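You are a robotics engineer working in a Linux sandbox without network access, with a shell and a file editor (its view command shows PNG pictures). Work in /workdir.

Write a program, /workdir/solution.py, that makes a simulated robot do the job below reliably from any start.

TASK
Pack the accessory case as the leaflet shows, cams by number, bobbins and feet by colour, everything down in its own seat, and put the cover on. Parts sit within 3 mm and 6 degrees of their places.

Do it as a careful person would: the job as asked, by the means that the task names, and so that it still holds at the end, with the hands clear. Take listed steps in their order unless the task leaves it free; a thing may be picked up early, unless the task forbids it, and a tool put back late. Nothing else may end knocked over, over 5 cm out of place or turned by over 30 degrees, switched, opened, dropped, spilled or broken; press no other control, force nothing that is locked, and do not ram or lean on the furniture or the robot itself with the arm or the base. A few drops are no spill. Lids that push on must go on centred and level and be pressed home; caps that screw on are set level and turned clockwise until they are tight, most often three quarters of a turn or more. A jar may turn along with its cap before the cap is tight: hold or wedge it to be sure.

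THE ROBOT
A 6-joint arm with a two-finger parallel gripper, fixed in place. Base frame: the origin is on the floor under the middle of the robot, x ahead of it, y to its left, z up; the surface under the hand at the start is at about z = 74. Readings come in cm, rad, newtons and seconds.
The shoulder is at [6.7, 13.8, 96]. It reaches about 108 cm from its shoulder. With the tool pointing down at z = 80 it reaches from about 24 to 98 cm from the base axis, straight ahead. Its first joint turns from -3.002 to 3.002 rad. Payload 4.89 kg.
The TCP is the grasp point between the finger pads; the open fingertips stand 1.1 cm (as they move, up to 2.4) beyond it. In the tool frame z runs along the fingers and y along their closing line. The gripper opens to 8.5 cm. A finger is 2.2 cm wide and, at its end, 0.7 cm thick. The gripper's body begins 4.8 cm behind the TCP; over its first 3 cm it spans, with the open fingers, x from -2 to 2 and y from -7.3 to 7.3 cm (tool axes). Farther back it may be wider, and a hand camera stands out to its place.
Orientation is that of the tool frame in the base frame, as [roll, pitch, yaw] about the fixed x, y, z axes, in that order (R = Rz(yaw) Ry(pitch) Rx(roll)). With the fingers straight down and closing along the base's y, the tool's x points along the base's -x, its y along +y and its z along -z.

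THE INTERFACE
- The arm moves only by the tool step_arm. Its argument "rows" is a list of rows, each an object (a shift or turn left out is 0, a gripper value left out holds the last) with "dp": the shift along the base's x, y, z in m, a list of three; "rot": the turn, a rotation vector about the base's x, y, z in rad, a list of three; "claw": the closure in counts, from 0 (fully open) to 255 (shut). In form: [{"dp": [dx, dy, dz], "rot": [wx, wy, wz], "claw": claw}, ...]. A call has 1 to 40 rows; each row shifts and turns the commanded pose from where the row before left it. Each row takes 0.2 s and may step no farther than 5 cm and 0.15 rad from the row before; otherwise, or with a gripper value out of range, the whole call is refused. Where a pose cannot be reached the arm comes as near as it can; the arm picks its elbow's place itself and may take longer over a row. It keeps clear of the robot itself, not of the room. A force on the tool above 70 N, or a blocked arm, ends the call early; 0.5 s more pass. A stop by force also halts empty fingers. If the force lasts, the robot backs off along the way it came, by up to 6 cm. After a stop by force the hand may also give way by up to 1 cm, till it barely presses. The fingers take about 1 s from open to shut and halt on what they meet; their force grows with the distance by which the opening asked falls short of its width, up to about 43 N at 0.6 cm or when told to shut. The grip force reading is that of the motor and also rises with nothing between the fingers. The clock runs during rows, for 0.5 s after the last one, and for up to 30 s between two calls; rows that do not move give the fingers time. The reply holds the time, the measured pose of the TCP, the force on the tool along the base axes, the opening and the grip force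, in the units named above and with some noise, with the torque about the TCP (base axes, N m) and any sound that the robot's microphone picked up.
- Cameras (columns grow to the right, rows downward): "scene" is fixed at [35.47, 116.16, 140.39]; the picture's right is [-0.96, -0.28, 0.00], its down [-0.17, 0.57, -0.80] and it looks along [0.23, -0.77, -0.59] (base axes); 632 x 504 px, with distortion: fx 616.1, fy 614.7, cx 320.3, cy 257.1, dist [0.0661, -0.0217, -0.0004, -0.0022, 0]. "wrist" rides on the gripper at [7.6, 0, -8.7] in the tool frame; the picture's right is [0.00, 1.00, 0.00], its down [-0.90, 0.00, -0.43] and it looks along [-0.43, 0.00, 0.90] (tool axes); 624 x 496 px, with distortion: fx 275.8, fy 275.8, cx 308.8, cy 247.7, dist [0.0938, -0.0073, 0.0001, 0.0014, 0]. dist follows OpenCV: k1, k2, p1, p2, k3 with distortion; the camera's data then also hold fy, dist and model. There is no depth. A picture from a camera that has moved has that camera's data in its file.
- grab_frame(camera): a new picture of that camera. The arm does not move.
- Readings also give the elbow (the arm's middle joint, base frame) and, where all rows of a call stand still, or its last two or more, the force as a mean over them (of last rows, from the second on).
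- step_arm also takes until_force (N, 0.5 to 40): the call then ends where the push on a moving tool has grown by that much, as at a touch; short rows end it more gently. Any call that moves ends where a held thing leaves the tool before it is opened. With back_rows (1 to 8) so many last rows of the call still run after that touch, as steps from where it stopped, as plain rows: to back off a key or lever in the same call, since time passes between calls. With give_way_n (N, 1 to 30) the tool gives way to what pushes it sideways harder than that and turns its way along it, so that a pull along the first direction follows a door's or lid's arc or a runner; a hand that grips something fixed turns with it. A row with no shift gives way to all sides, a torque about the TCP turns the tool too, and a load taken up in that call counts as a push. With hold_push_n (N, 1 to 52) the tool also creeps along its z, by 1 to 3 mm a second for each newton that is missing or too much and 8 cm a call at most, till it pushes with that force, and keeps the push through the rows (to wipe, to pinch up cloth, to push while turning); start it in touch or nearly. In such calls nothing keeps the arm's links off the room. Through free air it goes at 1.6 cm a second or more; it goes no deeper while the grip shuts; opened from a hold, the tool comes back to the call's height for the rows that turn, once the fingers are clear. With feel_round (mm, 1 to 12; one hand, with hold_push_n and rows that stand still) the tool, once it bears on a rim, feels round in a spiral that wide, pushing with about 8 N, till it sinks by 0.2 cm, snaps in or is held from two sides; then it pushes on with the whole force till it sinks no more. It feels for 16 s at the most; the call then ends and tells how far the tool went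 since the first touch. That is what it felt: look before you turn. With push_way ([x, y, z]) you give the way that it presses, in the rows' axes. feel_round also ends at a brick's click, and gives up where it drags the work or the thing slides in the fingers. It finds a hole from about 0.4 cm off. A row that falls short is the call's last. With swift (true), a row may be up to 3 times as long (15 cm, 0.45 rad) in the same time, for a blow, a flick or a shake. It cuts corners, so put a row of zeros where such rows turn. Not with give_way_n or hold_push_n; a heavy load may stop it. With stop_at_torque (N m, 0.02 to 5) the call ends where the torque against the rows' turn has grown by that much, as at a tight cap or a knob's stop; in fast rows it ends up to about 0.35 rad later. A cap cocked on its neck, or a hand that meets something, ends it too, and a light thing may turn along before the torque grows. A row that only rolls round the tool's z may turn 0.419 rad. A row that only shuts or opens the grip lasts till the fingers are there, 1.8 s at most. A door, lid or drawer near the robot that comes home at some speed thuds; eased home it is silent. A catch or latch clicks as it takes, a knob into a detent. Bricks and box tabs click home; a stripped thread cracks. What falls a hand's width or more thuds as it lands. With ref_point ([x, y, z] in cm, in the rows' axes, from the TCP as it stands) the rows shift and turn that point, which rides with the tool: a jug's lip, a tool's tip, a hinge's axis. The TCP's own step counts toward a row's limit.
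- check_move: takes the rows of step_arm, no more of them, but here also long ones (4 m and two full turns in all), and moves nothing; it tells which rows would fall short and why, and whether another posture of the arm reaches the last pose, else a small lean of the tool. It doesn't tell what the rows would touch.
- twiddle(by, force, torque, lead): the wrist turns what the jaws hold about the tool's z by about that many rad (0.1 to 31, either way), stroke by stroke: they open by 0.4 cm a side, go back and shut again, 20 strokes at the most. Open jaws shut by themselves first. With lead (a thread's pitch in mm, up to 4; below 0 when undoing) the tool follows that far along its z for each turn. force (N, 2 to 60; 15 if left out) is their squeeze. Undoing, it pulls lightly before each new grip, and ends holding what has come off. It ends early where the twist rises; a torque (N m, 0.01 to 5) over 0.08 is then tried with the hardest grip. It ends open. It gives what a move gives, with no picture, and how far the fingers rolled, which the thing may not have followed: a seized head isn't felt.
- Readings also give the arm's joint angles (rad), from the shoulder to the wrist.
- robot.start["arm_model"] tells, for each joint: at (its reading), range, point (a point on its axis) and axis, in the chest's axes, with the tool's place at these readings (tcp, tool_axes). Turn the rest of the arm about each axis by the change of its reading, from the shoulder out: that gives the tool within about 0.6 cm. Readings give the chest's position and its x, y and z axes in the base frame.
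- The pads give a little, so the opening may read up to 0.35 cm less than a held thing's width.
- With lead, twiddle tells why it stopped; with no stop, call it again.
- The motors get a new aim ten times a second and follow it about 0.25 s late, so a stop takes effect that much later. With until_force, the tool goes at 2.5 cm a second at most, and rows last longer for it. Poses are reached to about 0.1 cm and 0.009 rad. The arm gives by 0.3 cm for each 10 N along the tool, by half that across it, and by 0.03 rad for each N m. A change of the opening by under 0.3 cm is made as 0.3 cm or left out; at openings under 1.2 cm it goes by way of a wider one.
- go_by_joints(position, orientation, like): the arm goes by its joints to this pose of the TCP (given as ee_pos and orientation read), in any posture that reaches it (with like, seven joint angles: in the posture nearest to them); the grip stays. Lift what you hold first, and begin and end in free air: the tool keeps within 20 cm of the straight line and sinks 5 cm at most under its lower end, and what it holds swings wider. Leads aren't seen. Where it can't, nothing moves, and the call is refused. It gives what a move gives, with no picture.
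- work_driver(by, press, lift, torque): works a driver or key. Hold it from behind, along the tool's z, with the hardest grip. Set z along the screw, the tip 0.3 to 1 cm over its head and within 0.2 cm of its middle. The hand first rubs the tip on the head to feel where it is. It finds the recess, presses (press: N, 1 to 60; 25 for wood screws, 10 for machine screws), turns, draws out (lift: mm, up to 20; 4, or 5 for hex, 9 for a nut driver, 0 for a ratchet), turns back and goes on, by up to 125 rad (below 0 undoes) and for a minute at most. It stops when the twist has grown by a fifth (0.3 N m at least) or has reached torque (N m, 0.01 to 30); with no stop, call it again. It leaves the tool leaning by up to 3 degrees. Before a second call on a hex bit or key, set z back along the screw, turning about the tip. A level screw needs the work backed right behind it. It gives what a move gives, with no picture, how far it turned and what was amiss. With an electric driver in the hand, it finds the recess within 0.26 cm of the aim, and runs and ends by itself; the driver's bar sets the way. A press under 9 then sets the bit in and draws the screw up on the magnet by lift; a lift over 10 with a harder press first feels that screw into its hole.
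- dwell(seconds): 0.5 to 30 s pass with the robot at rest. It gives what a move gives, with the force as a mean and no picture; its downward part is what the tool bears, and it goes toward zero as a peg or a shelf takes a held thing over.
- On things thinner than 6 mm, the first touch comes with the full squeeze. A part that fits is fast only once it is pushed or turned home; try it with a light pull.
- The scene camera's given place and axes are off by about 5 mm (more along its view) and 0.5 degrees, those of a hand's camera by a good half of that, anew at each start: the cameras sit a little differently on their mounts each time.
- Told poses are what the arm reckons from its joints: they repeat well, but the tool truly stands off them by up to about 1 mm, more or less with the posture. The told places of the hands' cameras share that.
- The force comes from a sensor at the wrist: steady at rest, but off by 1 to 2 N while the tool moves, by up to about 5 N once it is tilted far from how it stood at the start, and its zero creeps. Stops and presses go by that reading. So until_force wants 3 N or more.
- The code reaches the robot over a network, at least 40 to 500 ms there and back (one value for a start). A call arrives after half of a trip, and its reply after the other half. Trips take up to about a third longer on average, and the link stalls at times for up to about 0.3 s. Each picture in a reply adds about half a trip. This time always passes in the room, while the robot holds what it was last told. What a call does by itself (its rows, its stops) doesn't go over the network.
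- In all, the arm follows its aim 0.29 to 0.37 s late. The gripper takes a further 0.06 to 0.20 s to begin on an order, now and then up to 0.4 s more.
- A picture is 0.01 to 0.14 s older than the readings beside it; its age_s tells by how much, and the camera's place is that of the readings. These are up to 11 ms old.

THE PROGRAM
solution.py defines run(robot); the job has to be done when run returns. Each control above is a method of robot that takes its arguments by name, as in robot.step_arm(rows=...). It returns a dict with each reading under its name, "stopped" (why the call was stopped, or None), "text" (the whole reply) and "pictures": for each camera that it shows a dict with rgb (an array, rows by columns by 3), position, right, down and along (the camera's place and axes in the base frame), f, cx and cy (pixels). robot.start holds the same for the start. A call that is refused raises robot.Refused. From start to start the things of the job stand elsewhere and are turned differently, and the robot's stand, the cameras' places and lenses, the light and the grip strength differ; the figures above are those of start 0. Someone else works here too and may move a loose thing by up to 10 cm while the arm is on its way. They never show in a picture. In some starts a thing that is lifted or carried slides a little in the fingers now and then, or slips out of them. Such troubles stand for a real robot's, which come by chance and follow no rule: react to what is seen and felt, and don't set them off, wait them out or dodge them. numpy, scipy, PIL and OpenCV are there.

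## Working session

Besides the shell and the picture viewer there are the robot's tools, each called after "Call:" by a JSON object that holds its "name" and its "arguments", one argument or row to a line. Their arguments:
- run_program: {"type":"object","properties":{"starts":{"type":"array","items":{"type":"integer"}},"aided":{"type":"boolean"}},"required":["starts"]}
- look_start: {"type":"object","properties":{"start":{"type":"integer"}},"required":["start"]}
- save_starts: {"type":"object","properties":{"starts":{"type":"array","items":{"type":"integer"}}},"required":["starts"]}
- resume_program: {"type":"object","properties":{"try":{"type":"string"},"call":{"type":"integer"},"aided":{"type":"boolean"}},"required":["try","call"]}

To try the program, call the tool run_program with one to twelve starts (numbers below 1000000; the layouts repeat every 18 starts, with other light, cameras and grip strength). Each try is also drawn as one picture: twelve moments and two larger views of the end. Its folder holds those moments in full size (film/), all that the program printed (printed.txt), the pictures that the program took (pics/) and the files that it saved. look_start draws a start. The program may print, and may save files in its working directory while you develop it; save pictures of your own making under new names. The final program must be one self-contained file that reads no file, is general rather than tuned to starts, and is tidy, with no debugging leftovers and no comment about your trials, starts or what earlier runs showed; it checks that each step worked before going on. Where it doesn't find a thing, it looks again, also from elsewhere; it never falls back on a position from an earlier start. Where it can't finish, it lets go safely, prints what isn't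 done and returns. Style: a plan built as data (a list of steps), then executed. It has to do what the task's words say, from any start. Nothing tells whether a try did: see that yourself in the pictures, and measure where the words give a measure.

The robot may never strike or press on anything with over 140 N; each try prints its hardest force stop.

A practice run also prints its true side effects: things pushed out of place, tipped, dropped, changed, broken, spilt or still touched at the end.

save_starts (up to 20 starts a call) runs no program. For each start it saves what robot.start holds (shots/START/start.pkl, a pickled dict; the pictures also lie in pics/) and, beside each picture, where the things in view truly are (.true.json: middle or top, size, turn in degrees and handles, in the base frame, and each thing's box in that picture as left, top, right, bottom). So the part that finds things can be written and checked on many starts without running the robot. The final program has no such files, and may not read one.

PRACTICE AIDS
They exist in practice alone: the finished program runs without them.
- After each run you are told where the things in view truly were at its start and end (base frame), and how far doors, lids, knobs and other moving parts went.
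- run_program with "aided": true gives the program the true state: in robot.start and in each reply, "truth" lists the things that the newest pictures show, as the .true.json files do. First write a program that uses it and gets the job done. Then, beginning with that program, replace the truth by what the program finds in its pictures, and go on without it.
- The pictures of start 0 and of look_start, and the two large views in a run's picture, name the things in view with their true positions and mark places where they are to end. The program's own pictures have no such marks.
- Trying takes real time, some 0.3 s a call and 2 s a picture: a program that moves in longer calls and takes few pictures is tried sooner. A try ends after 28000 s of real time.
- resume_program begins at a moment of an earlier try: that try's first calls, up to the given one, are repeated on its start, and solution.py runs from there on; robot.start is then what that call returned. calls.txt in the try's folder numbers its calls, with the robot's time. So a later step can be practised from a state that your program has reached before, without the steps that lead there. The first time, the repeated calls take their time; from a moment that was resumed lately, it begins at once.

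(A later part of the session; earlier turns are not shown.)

```bash
cd /workdir && ls && wc -l src/*.py tail_*.py && cat src/p1_geom.py src/p2_models.py
```

```text
base.py
dev.py
ed.py
lib.py
m2.py
m3.py
m_tray.py
measure.py
mk
pics
runs
sec
shots
solution.py
src
src_old1
src_old2
start0
t1.py
t_blk.py
t_cov.py
t_find.py
t_plan.py
tail_a.py
tail_b.py
tail_c.py
tail_log.py
tail_z.py
tray5.pkl
truth.py
   293 src/p1_geom.py
   271 src/p2_models.py
   200 src/p3_vision.py
   141 src/p4_arm.py
   142 src/p5_world.py
   331 src/p6_finder.py
   168 src/p7_planner.py
   262 src/p8_scout.py
   236 src/p9_packer.py
     2 tail_a.py
     3 tail_b.py
    12 tail_c.py
    78 tail_log.py
    34 tail_z.py
  2173 total
"""Pack the sewing accessory case as its leaflet shows and put the cover on.

Lengths are in cm and angles in rad; a pose is a 4x4 matrix. Every thing is a small solid model
that is fitted to the edges in the hand camera's pictures. PLAN lists the steps, Packer does them.
"""
import contextlib
import itertools
from collections import Counter, defaultdict
from dataclasses import dataclass, field
from functools import cached_property, lru_cache

import cv2
import numpy as np
from scipy import ndimage
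from scipy.spatial import ConvexHull
from scipy.spatial.transform import Rotation

# ------------------------------------------------------------------------------------- geometry

X, Y, Z = np.eye(3)
FIXED = 1e-6


def pose(p=(0, 0, 0), R=None):
    T = np.eye(4)
    T[:3, 3] = p
    if R is not None:
        T[:3, :3] = R
    return T


def turn(rotvec):
    return cv2.Rodrigues(np.asarray(rotvec, float))[0]


def rotvec(R):
    return Rotation.from_matrix(R[:3, :3]).as_rotvec()


def twist(x):
    return pose(x[:3], turn(x[3:6]))


def inv(T):
    return pose(-T[:3, :3].T @ T[:3, 3], T[:3, :3].T)


def carry(T, points):
    return np.asarray(points, float) @ T[:3, :3].T + T[:3, 3]


def shifted(T, by):
    return pose(by) @ T


def wrap(angle):
    return (angle + np.pi) % (2 * np.pi) - np.pi


def norm(v):
    return np.linalg.norm(v, axis=-1)


def unit(v):
    return v / (norm(v)[..., None] + 1e-12)


def angle_between(a, b):
    return float(np.arccos(np.clip(unit(a) @ unit(b), -1, 1)))


def swing(a, b):
    """The rotation vector of the least turn that brings direction a to direction b."""
    return unit(np.cross(a, b)) * angle_between(a, b)


def between(a, b, share):
    spin = rotvec(b[:3, :3] @ a[:3, :3].T)
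    return pose(a[:3, 3] + share * (b[:3, 3] - a[:3, 3]), turn(share * spin) @ a[:3, :3])


def line(a, b, stride):
    """The poses on the straight way from a to b, in steps that one row can make."""
    n = int(np.ceil(max(norm(b[:3, 3] - a[:3, 3]) / stride, norm(rotvec(inv(a) @ b)) / 0.145) - 1e-6))
    return [between(a, b, k / n) for k in range(1, n)] + [b]


def heading(T):
    return float(np.arctan2(T[1, 0], T[0, 0]))


def circle(x, y, z, r, n, start=0.0, end=2 * np.pi):
    a = start + (end - start) * (np.arange(n) + 0.5) / n
    return np.c_[x + r * np.cos(a), y + r * np.sin(a), np.full(n, z)]


def corners(xs, ys, zs):
    return np.array(list(itertools.product(xs, ys, zs)), float)


class Convex:
    """A convex solid, given by points that span it."""

    def __init__(self, points, paint=None):
        hull = ConvexHull(points)
        self.paint, self.area, self.volume = paint, hull.area, hull.volume
        self.points = hull.points[hull.vertices]
        self.triangles = hull.points[hull.simplices]
        planes = np.unique(hull.equations.round(6), axis=0)
        self.normals, self.offsets = planes[:, :3], planes[:, 3]
        self.middle = self.points.mean(0)
        self.radius = norm(self.points - self.middle).max()

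    def distance(self, points):
        """A lower bound of the signed distance."""
        return (points @ self.normals.T + self.offsets).max(-1)

    def hides(self, points, eye, grow):
        ray = eye - points
        along = np.clip(((self.middle - points) * ray).sum(1) / (ray * ray).sum(1), 0, 1)
        hidden = norm(points + along[:, None] * ray - self.middle) < self.radius + abs(grow)
        depth = points[hidden] @ self.normals.T + self.offsets - grow
        rate = ray[hidden] @ self.normals.T
        t = -depth / np.where(abs(rate) < 1e-9, 1e-9, rate)
        enter = np.where(rate <= -1e-9, t, 0).max(1, initial=0)
        leave = np.where(rate > -1e-9, t, 1).min(1, initial=1)
        hidden[hidden] = enter < leave
        return hidden

    def skin(self, step):
        """Points all over the surface, about a step apart."""
        points = []
        for tri in self.triangles:
            a, b, c = np.roll(tri, -int(norm(tri - np.roll(tri, 1, 0)).argmin()), 0)
            for s in np.linspace(0, 1, int(norm(c - a) / step) + 2):
                end = a + s * (c - a)
                points.append(np.linspace(b, end, int(norm(end - b) / step) + 2))
        points = np.vstack(points)
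        keep = np.unique((points / step).round(), axis=0, return_index=True)[1]
        return np.vstack([self.points, points[keep]])


class Shape:
    """A thing's solids, and the edges of it that can show in a picture."""

    def __init__(self, paint=None, step=0.15):
        self.paint, self.step = paint, step
        self.solids, self.cones = [], []
        self.points, self.tangents = np.zeros((0, 3)), np.zeros((0, 3))

    def add_edges(self, points, tangents):
        self.points = np.vstack([self.points, points])
        self.tangents = np.vstack([self.tangents, tangents])

    def samples(self, a, b):
        a, b = np.asarray(a, float), np.asarray(b, float)
        n = max(1, int(norm(b - a) / self.step + 0.137))
        return a + np.outer((np.arange(n) + 0.5) / n, b - a), np.tile(unit(b - a), (n, 1))

    def line(self, a, b):
        self.add_edges(*self.samples(a, b))

    def outline(self, xy, z):
        for a, b in zip(xy, xy[1:] + xy[:1]):
            self.line((*a, z), (*b, z))

    def ring(self, x, y, z, r, start=0.0, end=2 * np.pi):
        points = circle(x, y, z, r, max(3, int(r * (end - start) / self.step + 0.137)), start, end)
        self.add_edges(points, unit(np.cross(Z, points - (x, y, z))))

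    def rounded(self, a, b, r, z):
        """The outline of a rectangle with half sides a and b and round corners."""
        for k, (sx, sy) in enumerate([(1, 1), (-1, 1), (-1, -1), (1, -1)]):
            self.ring(sx * (a - r), sy * (b - r), z, r, k * np.pi / 2, (k + 1) * np.pi / 2)
        for s in (1, -1):
            self.line((r - a, s * b, z), (a - r, s * b, z))
            self.line((s * a, r - b, z), (s * a, b - r, z))

    def solid(self, points, paint=None):
        self.solids.append(Convex(points, paint or self.paint))

    def block(self, xs, ys, zs, paint=None):
        self.solid(corners(xs, ys, zs), paint)

    def box(self, xs, ys, zs, paint=None):
        self.block(xs, ys, zs, paint)
        for a, b in itertools.combinations(corners(xs, ys, zs), 2):
            if np.count_nonzero(a != b) == 1:
                self.line(a, b)

    def slab(self, a, b, r, zs, paint=None):
        self.solid(np.vstack([circle(*at, r, 12) for at in corners((r - a, a - r), (r - b, b - r), zs)]), paint)

    def cone(self, z0, r0, z1, r1, x=0.0, y=0.0, paint=None, sides=True):
        self.solid(np.vstack([circle(x, y, z0, r0, 16), circle(x, y, z1, r1, 16)]), paint)
        if sides:
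            self.cones.append((x, y, z0, r0, z1, r1))

    def edges(self, eye):
        """The points and tangents of the edges that the shape itself does not hide from the eye."""
        found = [(self.points, self.tangents)]
        for x, y, z0, r0, z1, r1 in self.cones:
            dx, dy, dz = eye - (x, y, z0)
            cosine = (r0 - (r0 - r1) / (z1 - z0) * dz) / (np.hypot(dx, dy) + 1e-9)
            if abs(cosine) < 1:
                for a in np.arctan2(dy, dx) + np.arccos(cosine) * np.array([1, -1]):
                    out = np.array([np.cos(a), np.sin(a), 0])
                    found.append(self.samples((x, y, z0) + r0 * out, (x, y, z1) + r1 * out))
        points, tangents = (np.vstack(a) for a in zip(*found))
        seen = ~self.hides(points, eye, -0.012)
        return points[seen], tangents[seen]

    def hides(self, points, eye, grow):
        hidden = np.zeros(len(points), bool)
        for solid in self.solids:
            hidden |= solid.hides(points, eye, grow)
        return hidden

    def distance(self, points):
        return np.min([solid.distance(points) for solid in self.solids], 0)

    @cached_property
    def vertices(self):
        return np.vstack([solid.points for solid in self.solids])

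    @cached_property
    def middle(self):
        return (self.vertices.min(0) + self.vertices.max(0)) / 2

    @cached_property
    def centre_of_mass(self):
        return np.average([solid.middle for solid in self.solids], 0, [solid.volume for solid in self.solids])

    @cached_property
    def hull(self):
        return Convex(self.vertices)

    @cached_property
    def radius(self):
        return float(norm(self.vertices - self.middle).max())

    @cached_property
    def paints(self):
        """Each paint's rough share of the surface."""
        areas = Counter()
        for solid in self.solids:
            areas[solid.paint] += solid.area
        return {paint: area / sum(areas.values()) for paint, area in areas.items()}

    @cached_property
    def skin(self):
        return np.vstack([solid.skin(min(0.8, max(0.25, solid.radius / 8))) for solid in self.solids])


# --------------------------------------------------------------------------------------- the hand

OPEN_GAP = 8.53
PAD_HALF = 1.1
DOWN = np.diag([-1.0, 1.0, -1.0])
CAMERA = pose((7.63, 0, -8.75), np.array([[0, 1, 0], [-0.9026, 0, -0.4305], [-0.4305, 0, 0.9026]]).T)


def tip_reach(gap):
    """How far the fingertips stand beyond the TCP at this opening."""
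    return float(np.sqrt(5.7 ** 2 - ((gap - 1.27) / 2) ** 2)) - 3.32


@lru_cache(maxsize=None)
def _hand(gap, whole):
    hand, inner, tip = Shape(), gap / 2, tip_reach(gap)

    def link(half, outline):
        for side in (1, -1):
            hand.solid([(x, side * y, z) for x in (-half, half) for y, z in outline])

    link(PAD_HALF, [(inner, tip), (inner + 0.75, tip), (inner + 1.45, tip - 3.75), (inner, tip - 3.75)])
    link(1.95, [(inner + 0.1, tip - 3.75), (inner + 1.5, tip - 3.75), (inner + 1.5, tip - 4.9), (2.0, -8.0),
                (0.6, -7.3), (inner + 0.1, tip - 4.6)])
    link(1.35, [(inner + 0.4, tip - 3.5), (inner + 1.5, tip - 3.5), (inner + 3.2, tip - 4.7),
                (6.3 + 0.12 * gap, -6.2 - 0.25 * gap), (3.5, -9.0)])
    hand.block((-2.0, 2.0), (-4.0, 4.0), (-8.5, -6.0))
    hand.cone(-15.0, 4.0, -7.5, 4.0)
    if whole:
        hand.cone(-24.0, 4.6, -15.0, 4.6)
        hand.solid(np.vstack([carry(CAMERA, corners((-2.3, 2.3), (-2.3, 2.3), (-3.8, 0.0))),
                              corners((3.0,), (-1.5, 1.5), (-14.0, -11.0))]))
    return hand


def hand_shape(gap, whole=True):
    """The gripper in the tool frame; whole, with the wrist and the camera."""
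    return _hand(round(float(np.clip(gap, 0, OPEN_GAP)) * 20) / 20, whole)



# ------------------------------------------------------------------------------------- the things

PAINTS = {
    "mat": (84, 115, 88), "wood": (180, 141, 98), "plate": (185, 172, 145), "case": (70, 96, 110),
    "white": (212, 210, 198), "red": (172, 48, 42), "blue": (50, 76, 130), "green": (42, 108, 58),
    "yellow": (205, 165, 38), "black": (30, 29, 28), "pink": (205, 100, 135), "teal": (25, 132, 126),
    "orange": (208, 112, 28), "grey": (112, 112, 111), "brass": (126, 99, 48), "brown": (85, 52, 26),
    "oil": (190, 172, 98), "purple": (88, 52, 118), "tan": (130, 108, 72),
}


@dataclass
class Grip:
    """The pads press about the point; an axis of None closes any way across the thing's own z.

    depth: how far the fingertips should pass the point. squeeze: what is asked below the width.
    rough: the grip is not on known faces, and serves only to take the thing out of an awkward place.
    """
    point: tuple
    axis: np.ndarray
    width: float
    depth: float
    squeeze: float = 1.0
    rough: bool = False


@dataclass(eq=False)
class Kind:
    """A thing to be packed.

    seat: its pose in the tray's frame. entry: how far above the seat it may first touch.
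    downs: the directions in its own frame that can point down at rest, the better ones first.
    flip: an axis about which half a turn leaves it the same. spins: any turn about its own z does.
    stand: the height of the stand on which it may wait. numeral: where its number is printed.
    window: whether a foot's sole has a window.
    """
    name: str
    shape: Shape
    seat: np.ndarray
    entry: float
    grips: list
    downs: list
    flip: np.ndarray = None
    spins: bool = False
    stand: float = 0.0
    numeral: tuple = None
    window: bool = None

    @property
    def round(self):
        return self.grips[0].axis is None

    def twins(self, T):
        """The poses that cannot be told from T."""
        return [T] + ([] if self.flip is None else [T @ pose(self.shape.middle, turn(self.flip * np.pi)) @ pose(-self.shape.middle)])

    def difference(self, T, other):
        """How far apart two poses are, and by what angle; a round thing's spin does not count."""
        angle = min(angle_between(twin[:3, 2], other[:3, 2]) if self.round else norm(rotvec(inv(twin) @ other))
                    for twin in self.twins(T))
        return norm(carry(T, self.shape.middle) - carry(other, self.shape.middle)), angle

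    def sits(self, T):
        """Whether a pose in the tray's frame is the seat's: all the way down and the right way round."""
        for twin in self.twins(T):
            above = (carry(twin, self.shape.vertices) - carry(self.seat, self.shape.vertices))[:, 2]
            aside = norm((carry(twin, self.shape.middle) - carry(self.seat, self.shape.middle))[:2])
            if aside < 0.28 and -0.6 < above.min() <= above.max() < 0.27 and (self.spins or abs(heading(twin)) < 0.08):
                return True
        return False

    def tilt(self, T):
        return min(angle_between(twin[:3, 2], Z) for twin in self.twins(T))

    def rights_itself(self, T):
        """Whether it comes to stand upright when it is let go in this attitude: its weight is well over its base."""
        centre = self.shape.centre_of_mass
        return any(up[2] > 0.2 and self.shape.hull.distance(centre - up * centre[2] / up[2] * (1.7, 1.7, 0.9)) < 0
                   for up in (twin[2, :3] for twin in self.twins(T)))

    def off_rest(self, T):
        """The angle between this attitude and the nearest one in which it can rest."""
        return min(abs(angle_between(twin[2, :3], Z) - angle_between(np.array(down), -Z)) if self.round
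                   else angle_between(-twin[2, :3], np.array(down)) for twin in self.twins(T) for down in self.downs)

    def grounded(self, R):
        """Its pose in this attitude on the plane z = 0, with its middle over the origin."""
        return pose(-R @ self.shape.middle * (1, 1, 0) - Z * (self.shape.vertices @ R[2]).min(), R)

    def rests(self, downs):
        return [self.grounded(turn(swing(np.array(down, float), -Z))) for down in downs]


def cam(paint, lobes):
    shape = Shape(paint, 0.13)
    shape.cone(0, 1.5, 0.8, 1.5, sides=False)
    tooth = [(1.71, -0.13), (1.71, 0.13), (1.545, 0.335), (1.545, 0.665)]
    rim = [(r, (k + share) * 2 * np.pi / lobes) for k in range(lobes) for r, share in tooth]
    shape.solid([(1.65 * np.cos(a), 1.65 * np.sin(a), z) for r, a in rim if r > 1.6 for z in (0.1, 0.7)])
    for face, z in ((0, 0.095), (0.8, 0.705)):
        shape.ring(0, 0, face, 0.435)
        shape.outline([(r * np.cos(a), r * np.sin(a)) for r, a in rim], z)
    return shape


def spool(radius, core, height, hole, paint, flanges):
    shape = Shape(paint)
    shape.cone(0.15, core, height - 0.15, core)
    for z in (0, height - 0.15):
        shape.cone(z, radius, z + 0.15, radius, paint=flanges, sides=False)
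        shape.ring(0, 0, z + 0.075, radius + 0.01)
    for z in (0, height):
        shape.ring(0, 0, z, hole)
    return shape


def foot(paint, openings, roller):
    shape = Shape(paint)
    shape.block((-0.8, 0.8), (-1.54, 0.44), (0, 0.25))
    shape.block((-0.455, 0.455), (0.44, 1.54), (0, 0.25))
    shape.box((-0.45, 0.45), (0.6, 1.4), (0.25, 2.4))
    half = [(0.8, -1.54), (0.8, 0.44), (0.455, 0.44), (0.455, 1.54)]
    for z in (0, 0.25):
        shape.outline(half + [(-x, y) for x, y in half[::-1]], z)
        for x, y0, y1 in openings:
            shape.outline([(-x, y0), (x, y0), (x, y1), (-x, y1)], z)
    for y in (0.87, 1.13):
        shape.line((-0.45, y, 2.4), (0.45, y, 2.4))
    if roller:
        shape.solid([(x, y - 0.75, z + 0.3) for x in (-0.5, 0.5) for y, z, _ in circle(0, 0, 0, 0.3, 8)], "black")
    return shape


def brush():
    shape = Shape("red")
    shape.box((-3.0, 1.25), (-0.5, 0.5), (0.03, 1.37))
    shape.box((1.25, 1.79), (-0.8, 0.8), (0, 1.4), "grey")
    shape.box((1.79, 3.0), (-0.78, 0.78), (0.02, 1.38), "black")
    return shape


def turned(*pieces):
    """A round thing made of pieces (z0, r0, z1, r1, paint)."""
    shape = Shape()
    for z0, r0, z1, r1, paint in pieces:
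        shape.cone(z0, r0, z1, r1, paint=paint)
    for z, r in sorted({end for piece in pieces for end in (piece[0:2], piece[2:4])}):
        shape.ring(0, 0, z, r)
    return shape


def cover():
    shape = Shape("case", 0.4)
    shape.slab(11, 7, 1.08, (0, 6.5))
    for z in (0, 6.5):
        shape.rounded(11, 7, 1.08, z)
    for grow in (0, 0.2):
        shape.rounded(9.65 + grow, 5.63 + grow, 0.66 + grow, 6.6)
    shape.box((-4.68, 4.68), (-0.73, 0.73), (8.25, 9.4), "black")
    for x in (-3.9, 3.9):
        shape.cone(6.6, 0.4, 8.3, 0.4, x, 0, "black", sides=False)
    return shape


CAMS = [("white", 9), ("red", 6), ("blue", 12), ("green", 8), ("yellow", 18)]
BOBBINS = ["black", "pink", "teal", "orange"]
FEET = [("grey", [(0.45, -1.0, -0.55), (0.12, -1.54, -1.0)], False), ("brass", [(0.55, -1.2, -0.3)], True),
        ("white", [(0.15, -1.54, -0.5)], False)]
UPRIGHT, LYING, FLIPPED = (0, 0, -1), (0, 1, 0), (0, 1e-6, 1)
FOOT_DOWNS = [UPRIGHT, (0, 2.15, 0.14), (2.15, 0, 0.35), (-2.15, 0, 0.35), (0, -2.15, 2.14)]

KINDS = {kind.name: kind for kind in [
    *[Kind(f"cam {k + 1}", cam(paint, lobes), pose((4.1 * k - 8.2, 4.2, 0)), 1.2,
           [Grip((0, 0, 0.5), None, 3.3, 0.25)], [UPRIGHT, LYING, FLIPPED], stand=0.6, numeral=(0, -0.95, 0.8))
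      for k, (paint, lobes) in enumerate(CAMS)],
    *[Kind(f"{paint} bobbin", spool(1.05, 0.9, 1.1, 0.3, paint, paint), pose((3.1 * k - 8.6, -0.1, 0)), 1.3,
           [Grip((0, 0, 0.7), None, 2.1, 0.45)], [UPRIGHT, LYING], X, True, 0.5) for k, paint in enumerate(BOBBINS)],
    *[Kind(f"{paint} foot", foot(paint, openings, roller), pose((3.3 * k - 8.6, -4.25, 0)), 0.45,
           [Grip((0, 1.0, 1.8), X, 0.9, 0.8), Grip((0, 1.0, 1.8), Y, 0.8, 0.3)], FOOT_DOWNS,
           window=paint != "white")
      for k, (paint, openings, roller) in enumerate(FEET)],
    Kind("brush", brush(), pose((6.6, -4.4, 0)), 0.45,
         [Grip((-0.15, 0, 1.0), Y, 1.0, 0.35), Grip((0, 0, 0.7), X, 6.0, 0.45)],
         [UPRIGHT, (-0.07, 1, 0), (-0.07, -1, 0)], X),
    Kind("reel", spool(1.5, 1.425, 4.2, 0.43, "brown", "white"), pose((4.4, -0.1, 0)), 3.4,
         [Grip((0, 0, 3.0), None, 3.0, 0.8)], [UPRIGHT, LYING], X, True),
    Kind("needle tube", turned((0, 0.7, 3.6, 0.7, "tan"), (3.6, 0.74, 4.66, 0.74, "purple"),
                               (4.66, 0.74, 5.0, 0.49, "purple")), pose((1.3, -4.2, 0)), 1.2,
         [Grip((0, 0, 3.7), None, 1.48, 0.8, 0.5), Grip((0, 0, 1.8), None, 1.4, 0.5, 0.5)], [UPRIGHT, LYING], spins=True),
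    Kind("oiler", turned((0, 1.2, 3.0, 1.2, "oil"), (3.0, 1.2, 3.6, 0.5, "oil"), (3.6, 0.54, 4.2, 0.54, "red"),
                         (4.2, 0.25, 5.2, 0.12, "red")), pose((8.5, -0.1, 0)), 1.2,
         [Grip((0, 0, 2.3), None, 2.4, 0.7, 0.45), Grip((0, 0, 1.3), None, 2.4, 0.7, 0.45)], [UPRIGHT, LYING], spins=True),
    Kind("cover", cover(), pose((0, 0, -0.8)), 0.8, [Grip((0, 0, 8.8), Y, 1.6, 1.1)], [UPRIGHT], Z),
]}
PARTS = [name for name in KINDS if name != "cover"]
SEARCH_ORDER = ["reel", "oiler", "needle tube", "brush", *PARTS[:9], "brass foot", "white foot", "grey foot"]


def tray():
    """The case's base. Its frame lies on the plate's top; x runs to the right and y to the back."""
    shape = Shape("plate", 0.3)
    shape.slab(11, 7, 1.0, (-1.6, -0.8), "case")
    shape.slab(10.63, 6.63, 0.73, (-0.8, 0))
    shape.rounded(10.63, 6.63, 0.73, 0)
    for z in (-1.6, -0.8):
        shape.rounded(11, 7, 1.0, z)

    def post(name, radius, height, tip, top):
        x, y = KINDS[name].seat[:2, 3]
        shape.cone(0, radius, height, radius, x, y)
        shape.cone(height, radius, top, tip, x, y, sides=False)
        shape.ring(x, y, 0, radius)
        shape.ring(x, y, top, tip)

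    def cup(name, outer, inner):
        x, y = KINDS[name].seat[:2, 3]
        shape.cone(0, outer, 1.2, outer, x, y)
        for z, r in ((0, outer), (1.2, outer), (1.2, inner)):
            shape.ring(x, y, z, r)

    for k in range(len(CAMS)):
        post(f"cam {k + 1}", 0.4, 0.9, 0.26, 1.2)
    for paint in BOBBINS:
        post(f"{paint} bobbin", 0.25, 1.1, 0.15, 1.3)
        x, y = KINDS[f"{paint} bobbin"].seat[:2, 3]
        shape.cone(0, 1.3, 0.01, 1.3, x, y, paint, sides=False)
        shape.ring(x, y, 0, 1.3)
    post("reel", 0.33, 3.1, 0.2, 3.4)
    cup("oiler", 1.57, 1.39)
    cup("needle tube", 1.07, 0.89)
    for paint, _, _ in FEET:
        x = KINDS[f"{paint} foot"].seat[0, 3]
        shape.box((x - 1.14, x + 1.14), (-6.13, -2.36), (0, 0.45))
        shape.block((x - 0.85, x + 0.85), (-5.85, -2.65), (0, 0.451), paint)
        half = [(0.9, -5.9), (0.9, -3.7), (0.555, -3.7), (0.555, -2.6)]
        shape.outline([(x + a, b) for a, b in half] + [(x - a, b) for a, b in half[::-1]], 0.45)
    for wall, z in ((0, 0.45), (0.2, 0.45), (0.2, 0)):
        half = [(3.5 - wall, 0.62), (7.68 - wall, 0.62), (7.68 - wall, 0.92), (9.7 + wall, 0.92)]
        shape.outline([(a, b + wall - 4.4) for a, b in half] + [(a, -b - wall - 4.4) for a, b in half[::-1]], z)
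    shape.block((3.3, 7.48), (-5.22, -3.58), (0, 0.45))
    shape.block((7.48, 9.9), (-5.52, -3.28), (0, 0.45))
    return shape


def board():
    """The green work board. Its frame lies on its top; x runs to the back."""
    shape = Shape("mat", 1.0)
    shape.box((-15.45, 15.45), (-39.95, 39.95), (-BOARD_HEIGHT, 0))
    shape.outline([(15.15, 39.65), (-15.15, 39.65), (-15.15, -39.65), (15.15, -39.65)], 0)
    return shape


def basket():
    shape = Shape()
    shape.slab(11.1, 12.8, 2.2, (0, 6.2))
    shape.solid(np.vstack([corners((-9, 9), (-10, 10), (6,)), corners((-5, 5), (-6, 6), (11,))]))
    return shape


def leaflet():
    shape = Shape()
    shape.solid([(x, y, z) for x, z in ((0, 0), (15.5, 27), (19, 0)) for y in (-22, 22)])
    return shape


TABLE, BOARD_HEIGHT, TRAY_HEIGHT = 74.0, 1.2, 1.6
TRAY, BOARD, STAND = tray(), board(), turned((-0.5, 0.9, 0, 0.9, "wood"), (0, 0.35, 0.7, 0.35, "wood"))
FURNITURE = {"leaflet": (leaflet(), (15.7, 1)), "left basket": (basket(), (-4.3, 53.3)),
             "right basket": (basket(), (-4.3, -53.3))}
```

```bash
cd /workdir && cat src/p3_vision.py src/p4_arm.py
```

```text
# --------------------------------------------------------------------------------------- pictures

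class View:
    """One picture. A picture of the hand camera also holds the tool's pose and the fingers' opening."""

    def __init__(self, picture):
        self.rgb = cv2.GaussianBlur(np.asarray(picture["rgb"], np.float32), (0, 0), 0.6)
        self.focal = np.array([picture["f"], picture.get("fy", picture["f"])], float)
        self.centre = np.array([picture["cx"], picture["cy"]], float)
        self.dist = np.array(picture.get("dist", np.zeros(5)), float)
        axes = np.c_[picture["right"], picture["down"], picture["along"]]
        self.camera = pose(picture["position"], turn(rotvec(axes)))
        self.tool, self.gap = None, OPEN_GAP
        self.tones = self.unusual = None
        self.free = (None, None)

    def attach(self, tool, gap, mount):
        self.tool, self.gap, self.camera = tool, gap, tool @ mount

    def lens(self, points):
        """Pixels of points that are given in the camera's frame."""
        depth = np.maximum(points[..., 2], 0.5)
        x, y = np.clip(points[..., 0] / depth, -2, 2), np.clip(points[..., 1] / depth, -2, 2)
        k1, k2, p1, p2, k3 = self.dist
        r2 = x * x + y * y
        gain = 1 + r2 * (k1 + r2 * (k2 + r2 * k3))
        return np.stack([x * gain + 2 * p1 * x * y + p2 * (r2 + 2 * x * x),
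                         y * gain + 2 * p2 * x * y + p1 * (r2 + 2 * y * y)], -1) * self.focal + self.centre

    def pixels(self, points):
        return self.lens(carry(inv(self.camera), points))

    def ray(self, uv):
        matrix = np.array([[self.focal[0], 0, self.centre[0]], [0, self.focal[1], self.centre[1]], [0, 0, 1]])
        x, y = cv2.undistortPoints(np.array([[uv]], float), matrix, self.dist)[0, 0]
        return unit(self.camera[:3, :3] @ (x, y, 1))

    def shade(self, image, points, value):
        """Paint what the convex hull of some points covers in the picture."""
        points = carry(inv(self.camera), points)
        points = points[points[:, 2] > 1]
        if len(points) > 2:
            fill(image, self.lens(points), value)

    def area(self, T, a, b, zs):
        """Which pixels show a flat box with the half sides a and b."""
        mask = np.zeros(self.rgb.shape[:2], np.uint8)
        for x, y, _ in corners(np.arange(-2, 2) * a / 2, np.arange(-4, 4) * b / 4, (0,)):
            self.shade(mask, carry(T, corners((x, x + a / 2), (y, y + b / 4), zs)), 1)
        return mask > 0

    def inside(self, uv, border=4):
        return ((uv > border) & (uv < np.array(self.rgb.shape[1::-1]) - 1 - border)).all(-1)

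    def sample(self, uv, image=None):
        uv = np.asarray(uv, np.float32)
        image = self.rgb if image is None else image
        if not uv.size:
            return np.zeros(uv.shape[:-1] + image.shape[2:], np.float32)
        grid = uv.reshape(len(uv), -1, 2)
        out = cv2.remap(image, grid, None, cv2.INTER_LINEAR, borderMode=cv2.BORDER_REPLICATE)
        return out.reshape(uv.shape[:-1] + image.shape[2:])

    def sees(self, points, others=()):
        """Which points lie in the picture, not hidden by the hand or by the (shape, pose) pairs given."""
        seen = self.inside(self.pixels(points))
        screens = [(shape, T, 0.08) for shape, T in others]
        if self.tool is not None:
            screens.append((hand_shape(self.gap, False), self.tool, 0.06))
        for shape, T, grow in screens:
            back = inv(T)
            seen[seen] = ~shape.hides(carry(back, points[seen]), carry(back, self.camera[:3, 3]), grow)
        return seen

    def edges(self, shape, T, others=()):
        """A shape's visible edge points in its own frame, with their pixels and normals in the picture."""
        points, tangents = shape.edges(carry(inv(T), self.camera[:3, 3]))
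        seen = self.sees(carry(T, points), others)
        points, tangents = points[seen], tangents[seen]
        uv = self.pixels(carry(T, points))
        along = self.pixels(carry(T, points + 0.05 * tangents)) - uv
        long = norm(along) > 0.3 * np.median(norm(along)) if len(along) else np.zeros(0, bool)
        return points[long], uv[long], unit(along[long])[:, ::-1] * (1, -1)

    def nearest_edges(self, uv, normals, reach):
        """How far along each normal the likeliest edge lies (px), and how clear it is (0 to 1)."""
        steps = np.arange(-np.ceil(reach) - 1.5, np.ceil(reach) + 1.6, 0.5)
        line = uv[:, None] + steps[:, None] * normals[:, None]
        side = (normals[:, ::-1] * (1, -1))[:, None]
        profile = sum(self.sample(line + s * side) for s in (-1, 0, 1)) / 3
        slope = norm(profile[:, 2:] - profile[:, :-2]) / (norm(profile).mean(1, keepdims=True) + 30)
        before, here, after = slope[:, :-2], slope[:, 1:-1], slope[:, 2:]
        steps = steps[2:-2]
        clear = np.where((here >= before) & (here > after), here ** 2 / (here ** 2 + 0.035 ** 2), 0)
        best = (clear * here ** 0.3 * np.exp(-(steps / reach) ** 2)).argmax(1)
        before, here, after, clear = (a[np.arange(len(best)), best] for a in (before, here, after, clear))
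        peak = np.clip(0.25 * (before - after) / np.minimum(before - 2 * here + after, -1e-9), -0.25, 0.25)
        return steps[best] + peak, clear


@dataclass
class Sighting:
    """A shape in a view; place(x) gives the camera's pose and the shape's for the unknowns x."""
    view: View
    shape: Shape
    place: callable
    others: list = ()


def fit_edges(sightings, spread, reaches, x=None):
    """Find the unknowns, each about zero with the spread given, that lay the shapes on the pictures' edges.

    Returns them, the share of the edge points that found an edge, and the number of those points.
    """
    spread = np.asarray(spread, float)
    x = np.zeros(len(spread)) if x is None else np.array(x, float)
    share, count = 0.0, 0
    for reach in reaches:
        slopes, misses, weights = [], [], []
        for s in sightings:
            camera, T = s.place(x)
            here = inv(camera) @ T
            points, uv, normals = s.view.edges(s.shape, s.view.camera @ here, s.others)
            miss, clear = s.view.nearest_edges(uv, normals, reach)
            slope = np.zeros((len(uv), len(x)))
            for i, step in enumerate(np.eye(len(x)) * 1e-4):
                camera, T = s.place(x + step)
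                there = inv(camera) @ T
                if not np.array_equal(here, there):
                    slope[:, i] = ((s.view.lens(carry(there, points)) - uv) * normals).sum(1) / 1e-4
            slopes.append(slope)
            misses.append(miss)
            weights.append(clear)
        slope, miss, clear = np.vstack(slopes), np.concatenate(misses), np.concatenate(weights)
        step = np.zeros(len(x))
        for _ in range(5):
            weight = 0.5 * clear / (1 + ((miss - slope @ step) / (0.4 * reach)) ** 2) ** 2
            step = np.linalg.solve(slope.T * weight @ slope + np.diag(spread ** -2),
                                   slope.T * weight @ miss - x / spread ** 2)
        x = x + step
        count = len(miss)
        share = float((clear * np.exp(-((miss - slope @ step) / 1.3) ** 2)).sum() / max(count, 1))
    return x, share, count


def tones(rgb):
    """Two hues and a brightness, which a colour cast or a shadow only shifts."""
    r, g, b = np.moveaxis(np.log(np.asarray(rgb, np.float32) + 12), -1, 0)
    return np.stack([r - g, b - g, 0.2 * (r + g + b)], -1)


def fill(image, outline, value):
    """Paint the convex hull of some pixels."""
    hull = cv2.convexHull((np.clip(outline, -4000, 4000) * 16).round().astype(np.int32))
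    cv2.fillConvexPoly(image, hull, value, cv2.LINE_8, 4)


def find_from_above(views, shape, height, top, ground, middle, cell, headings, others=()):
    """Match a big thing's look from above against the pictures; height is its frame's, top its face's in that frame.

    Returns how well the best place fits (up to 1), and the pose there.
    """
    steps = np.arange(-75, 75, cell)
    grid = np.stack(np.broadcast_arrays(middle[0] + steps, middle[1] + steps[:, None], height + top), -1)
    total, count = np.zeros(grid.shape, np.float32), np.zeros(grid.shape[:2], np.float32)
    for view in views:
        seen = view.sees(grid.reshape(-1, 3), others).reshape(count.shape)
        weight = seen * norm(grid - view.camera[:3, 3]) ** -6 * 1e12
        total += weight[..., None] * tones(view.sample(view.pixels(grid)))
        count += weight
    known = count > 0
    if not known.any():
        return 0.0, None
    plan = np.where(known[..., None], total / (count[..., None] + 1e-9), 0).astype(np.float32)
    plan[~known] = plan[known].mean(0)
    plan += np.random.default_rng(0).normal(0, 0.03, plan.shape).astype(np.float32)
    best = (0.0, None)
    for yaw in headings:
        T = pose(R=turn(Z * yaw))
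        half = np.ceil((abs(carry(T, shape.vertices)).max(0)[:2] + 2) / cell).astype(int)
        look = np.zeros((*(2 * half[::-1] + 1), 3), np.float32) + tones(PAINTS[ground])
        for solid in sorted(shape.solids, key=lambda solid: solid.points[:, 2].max()):
            fill(look, carry(T, solid.points)[:, :2] / cell + half, tones(PAINTS[solid.paint]).tolist())
        fit = cv2.matchTemplate(plan, cv2.GaussianBlur(look, (0, 0), 1), cv2.TM_CCOEFF_NORMED)
        _, score, _, corner = cv2.minMaxLoc(fit)
        if score > best[0]:
            best = (score, shifted(T, grid[corner[1] + half[1], corner[0] + half[0]] - Z * top))
    return best


def fit_big(shape, T, views, others, near=False, level=True):
    """Fit a big thing from a rough pose or a near one. Returns its pose, the share of its edges found, and their number."""
    if not views:
        return T, 0.0, 0
    spread = np.array([1, 1, FIXED, FIXED, FIXED, 0.1] if level else [1, 1, 1, 0.15, 0.15, 0.1]) * (0.3 if near else 1)
    reaches = (6, 4, 3, 2, 1.5) if near else (14, 10, 6, 4, 3, 2) if level else (20, 16, 14, 10, 8, 6, 4, 3, 2)
    x, share, count = fit_edges([Sighting(view, shape, lambda x, view=view: (view.camera, T @ twist(x)), others)
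                                 for view in views], spread, reaches)
    return T @ twist(x), share, count


# ---------------------------------------------------------------------------------------- the arm

class Trouble(Exception):
    """A step did not go as it should."""


class Arm:
    """The arm's kinematics and its moves. aim is the commanded pose, tool the one that was read."""

    def __init__(self, robot):
        self.robot = robot
        self.reading = robot.start
        model = robot.start["arm_model"]
        self.moving = [k for k, axis in enumerate(model["axis"]) if norm(np.array(axis)) > 0.5]
        self.zero, self.limits, points, axes = (np.array(model[key], float)[self.moving]
                                                for key in ("at", "range", "point", "axis"))
        chest = pose(robot.start["chest position"], np.array(robot.start["chest axes"]).T)
        self.points, self.axes = carry(chest, points), unit(axes @ chest[:3, :3].T)
        self.tool_at_zero = chest @ pose(model["tcp"], turn(rotvec(np.array(model["tool_axes"]).T)))
        self.offset = np.zeros(3)
        self.aim = self.tool

    @property
    def tool(self):
        return pose(self.reading["ee_pos"] + self.offset, Rotation.from_euler("xyz", self.reading["orientation"]).as_matrix())

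    def correct(self, tool):
        """Take over the place of the tool at rest from the hand camera's data, which are finer than the readings."""
        change = (tool - self.tool)[:3, 3]
        self.offset, self.aim = self.offset + change, shifted(self.aim, change)

    @property
    def gap(self):
        return self.reading["finger_gap"]

    @property
    def joints(self):
        return np.array(self.reading["joint angles"], float)[self.moving]

    def forward(self, joints):
        """The tool's pose, and a point and the axis of each joint."""
        T, points, axes = np.eye(4), [], []
        for point, axis, angle in zip(self.points, self.axes, joints - self.zero):
            points.append(T[:3, :3] @ point + T[:3, 3])
            axes.append(T[:3, :3] @ axis)
            R = turn(axis * angle)
            T = T @ pose(point - R @ point, R)
        return T @ self.tool_at_zero, np.array(points), np.array(axes)

    def solve(self, goal, near=None):
        """The joint angles for a pose, in the posture near those given; None if they are out of range."""
        joints = np.array(self.zero if near is None else near)
        if near is None:
            bearings = [np.arctan2(*(T[:2, 3] - self.points[0, :2])[::-1]) for T in (goal, self.tool_at_zero)]
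            joints[0] += wrap(bearings[0] - bearings[1])
            turned_by = rotvec(self.forward(joints)[0][:3, :3].T @ goal[:3, :3])[2]
            joints[-1] += turned_by * np.sign(self.axes[-1] @ self.tool_at_zero[:3, 2])
        for _ in range(20):
            T, points, axes = self.forward(joints)
            miss = np.r_[(goal[:3, 3] - T[:3, 3]) / 30, cv2.Rodrigues(goal[:3, :3] @ T[:3, :3].T)[0][:, 0]]
            if norm(miss) < 1e-3:
                if near is None:
                    joints[-1] = wrap(joints[-1])
                margin = np.minimum(joints - self.limits[:, 0], self.limits[:, 1] - joints)
                bent = joints[2] > 0.2 and abs(np.sin(joints[4])) > 0.3
                return joints if bent and margin.min() > 0.04 else None
            J = np.vstack([np.cross(axes, T[:3, 3] - points).T / 30, axes.T])
            step = np.linalg.solve(J.T @ J + 1e-4 * np.eye(len(joints)), J.T @ miss)
            joints = joints + step / max(1, abs(step).max() / 0.4)
        return None

    def call(self, rows, **guards):
        try:
            self.reading = self.robot.step_arm(rows=rows, **guards)
        except self.robot.Refused as refusal:
            self.aim = self.tool
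            raise Trouble(f"a move was refused: {refusal}")
        return self.reading["stopped"]

    def follow(self, poses, **guards):
        """Go through the poses, one a row. Returns why the arm stopped early, or None."""
        for first in range(0, len(poses), 40):
            rows = []
            for T in poses[first:first + 40]:
                rows.append({"dp": ((T[:3, 3] - self.aim[:3, 3]) / 100).tolist(),
                             "rot": rotvec(T[:3, :3] @ self.aim[:3, :3].T).tolist()})
                self.aim = T
            stopped = self.call(rows, **guards)
            if stopped:
                self.aim = self.tool
                return stopped
        return None

    def off_aim(self):
        return max(norm(self.tool[:3, 3] - self.aim[:3, 3]), 14 * norm(rotvec(inv(self.tool) @ self.aim)))

    def go(self, poses):
        """Go through the poses and come to rest at the last one."""
        goal = poses[-1]
        for _ in range(2):
            stopped = self.follow(poses + [goal])
            if not stopped and self.off_aim() > 0.22:
                stopped = self.follow([goal])
            if stopped:
                raise Trouble(stopped)
            missed = self.off_aim()
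            if missed <= 0.22:
                return
            self.aim = self.tool
            if missed > 3:
                break
            poses = line(self.aim, goal, 1.5)
        if missed > 0.5:
            raise Trouble("the arm fell short")

    def move(self, goal, stride=1.5):
        self.go(line(self.aim, goal, stride))

    def feel(self, goal, force, fastest=0.5):
        """Go straight toward the goal, slowing as it nears. Returns whether something stopped the tool."""
        start, poses = self.aim, []
        way = left = max(norm(goal[:3, 3] - start[:3, 3]), 4 * norm(rotvec(inv(start) @ goal)), 0.01)
        while left > 0:
            left = max(0, left - min(max(0.3 * left, 0.12), fastest))
            poses.append(between(goal, start, left / way))
        return self.follow(poses, until_force=force) is not None

    def settle(self, goal, within=0.05, tries=3):
        """Go to the goal, and nudge the tool till the readings put it over that place."""
        self.move(goal, 0.6)
        for _ in range(tries):
            miss = (goal[:3, 3] - self.tool[:3, 3]) * (1, 1, 0)
            if abs(miss).max() < within:
                break
            there = shifted(self.aim, 0.7 * miss)
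            self.go([shifted(there, Z * 0.4), there])

    def fingers(self, gap):
        self.call([{"claw": int(round(255 * np.clip(1 - gap / OPEN_GAP, 0, 1)))}])
```

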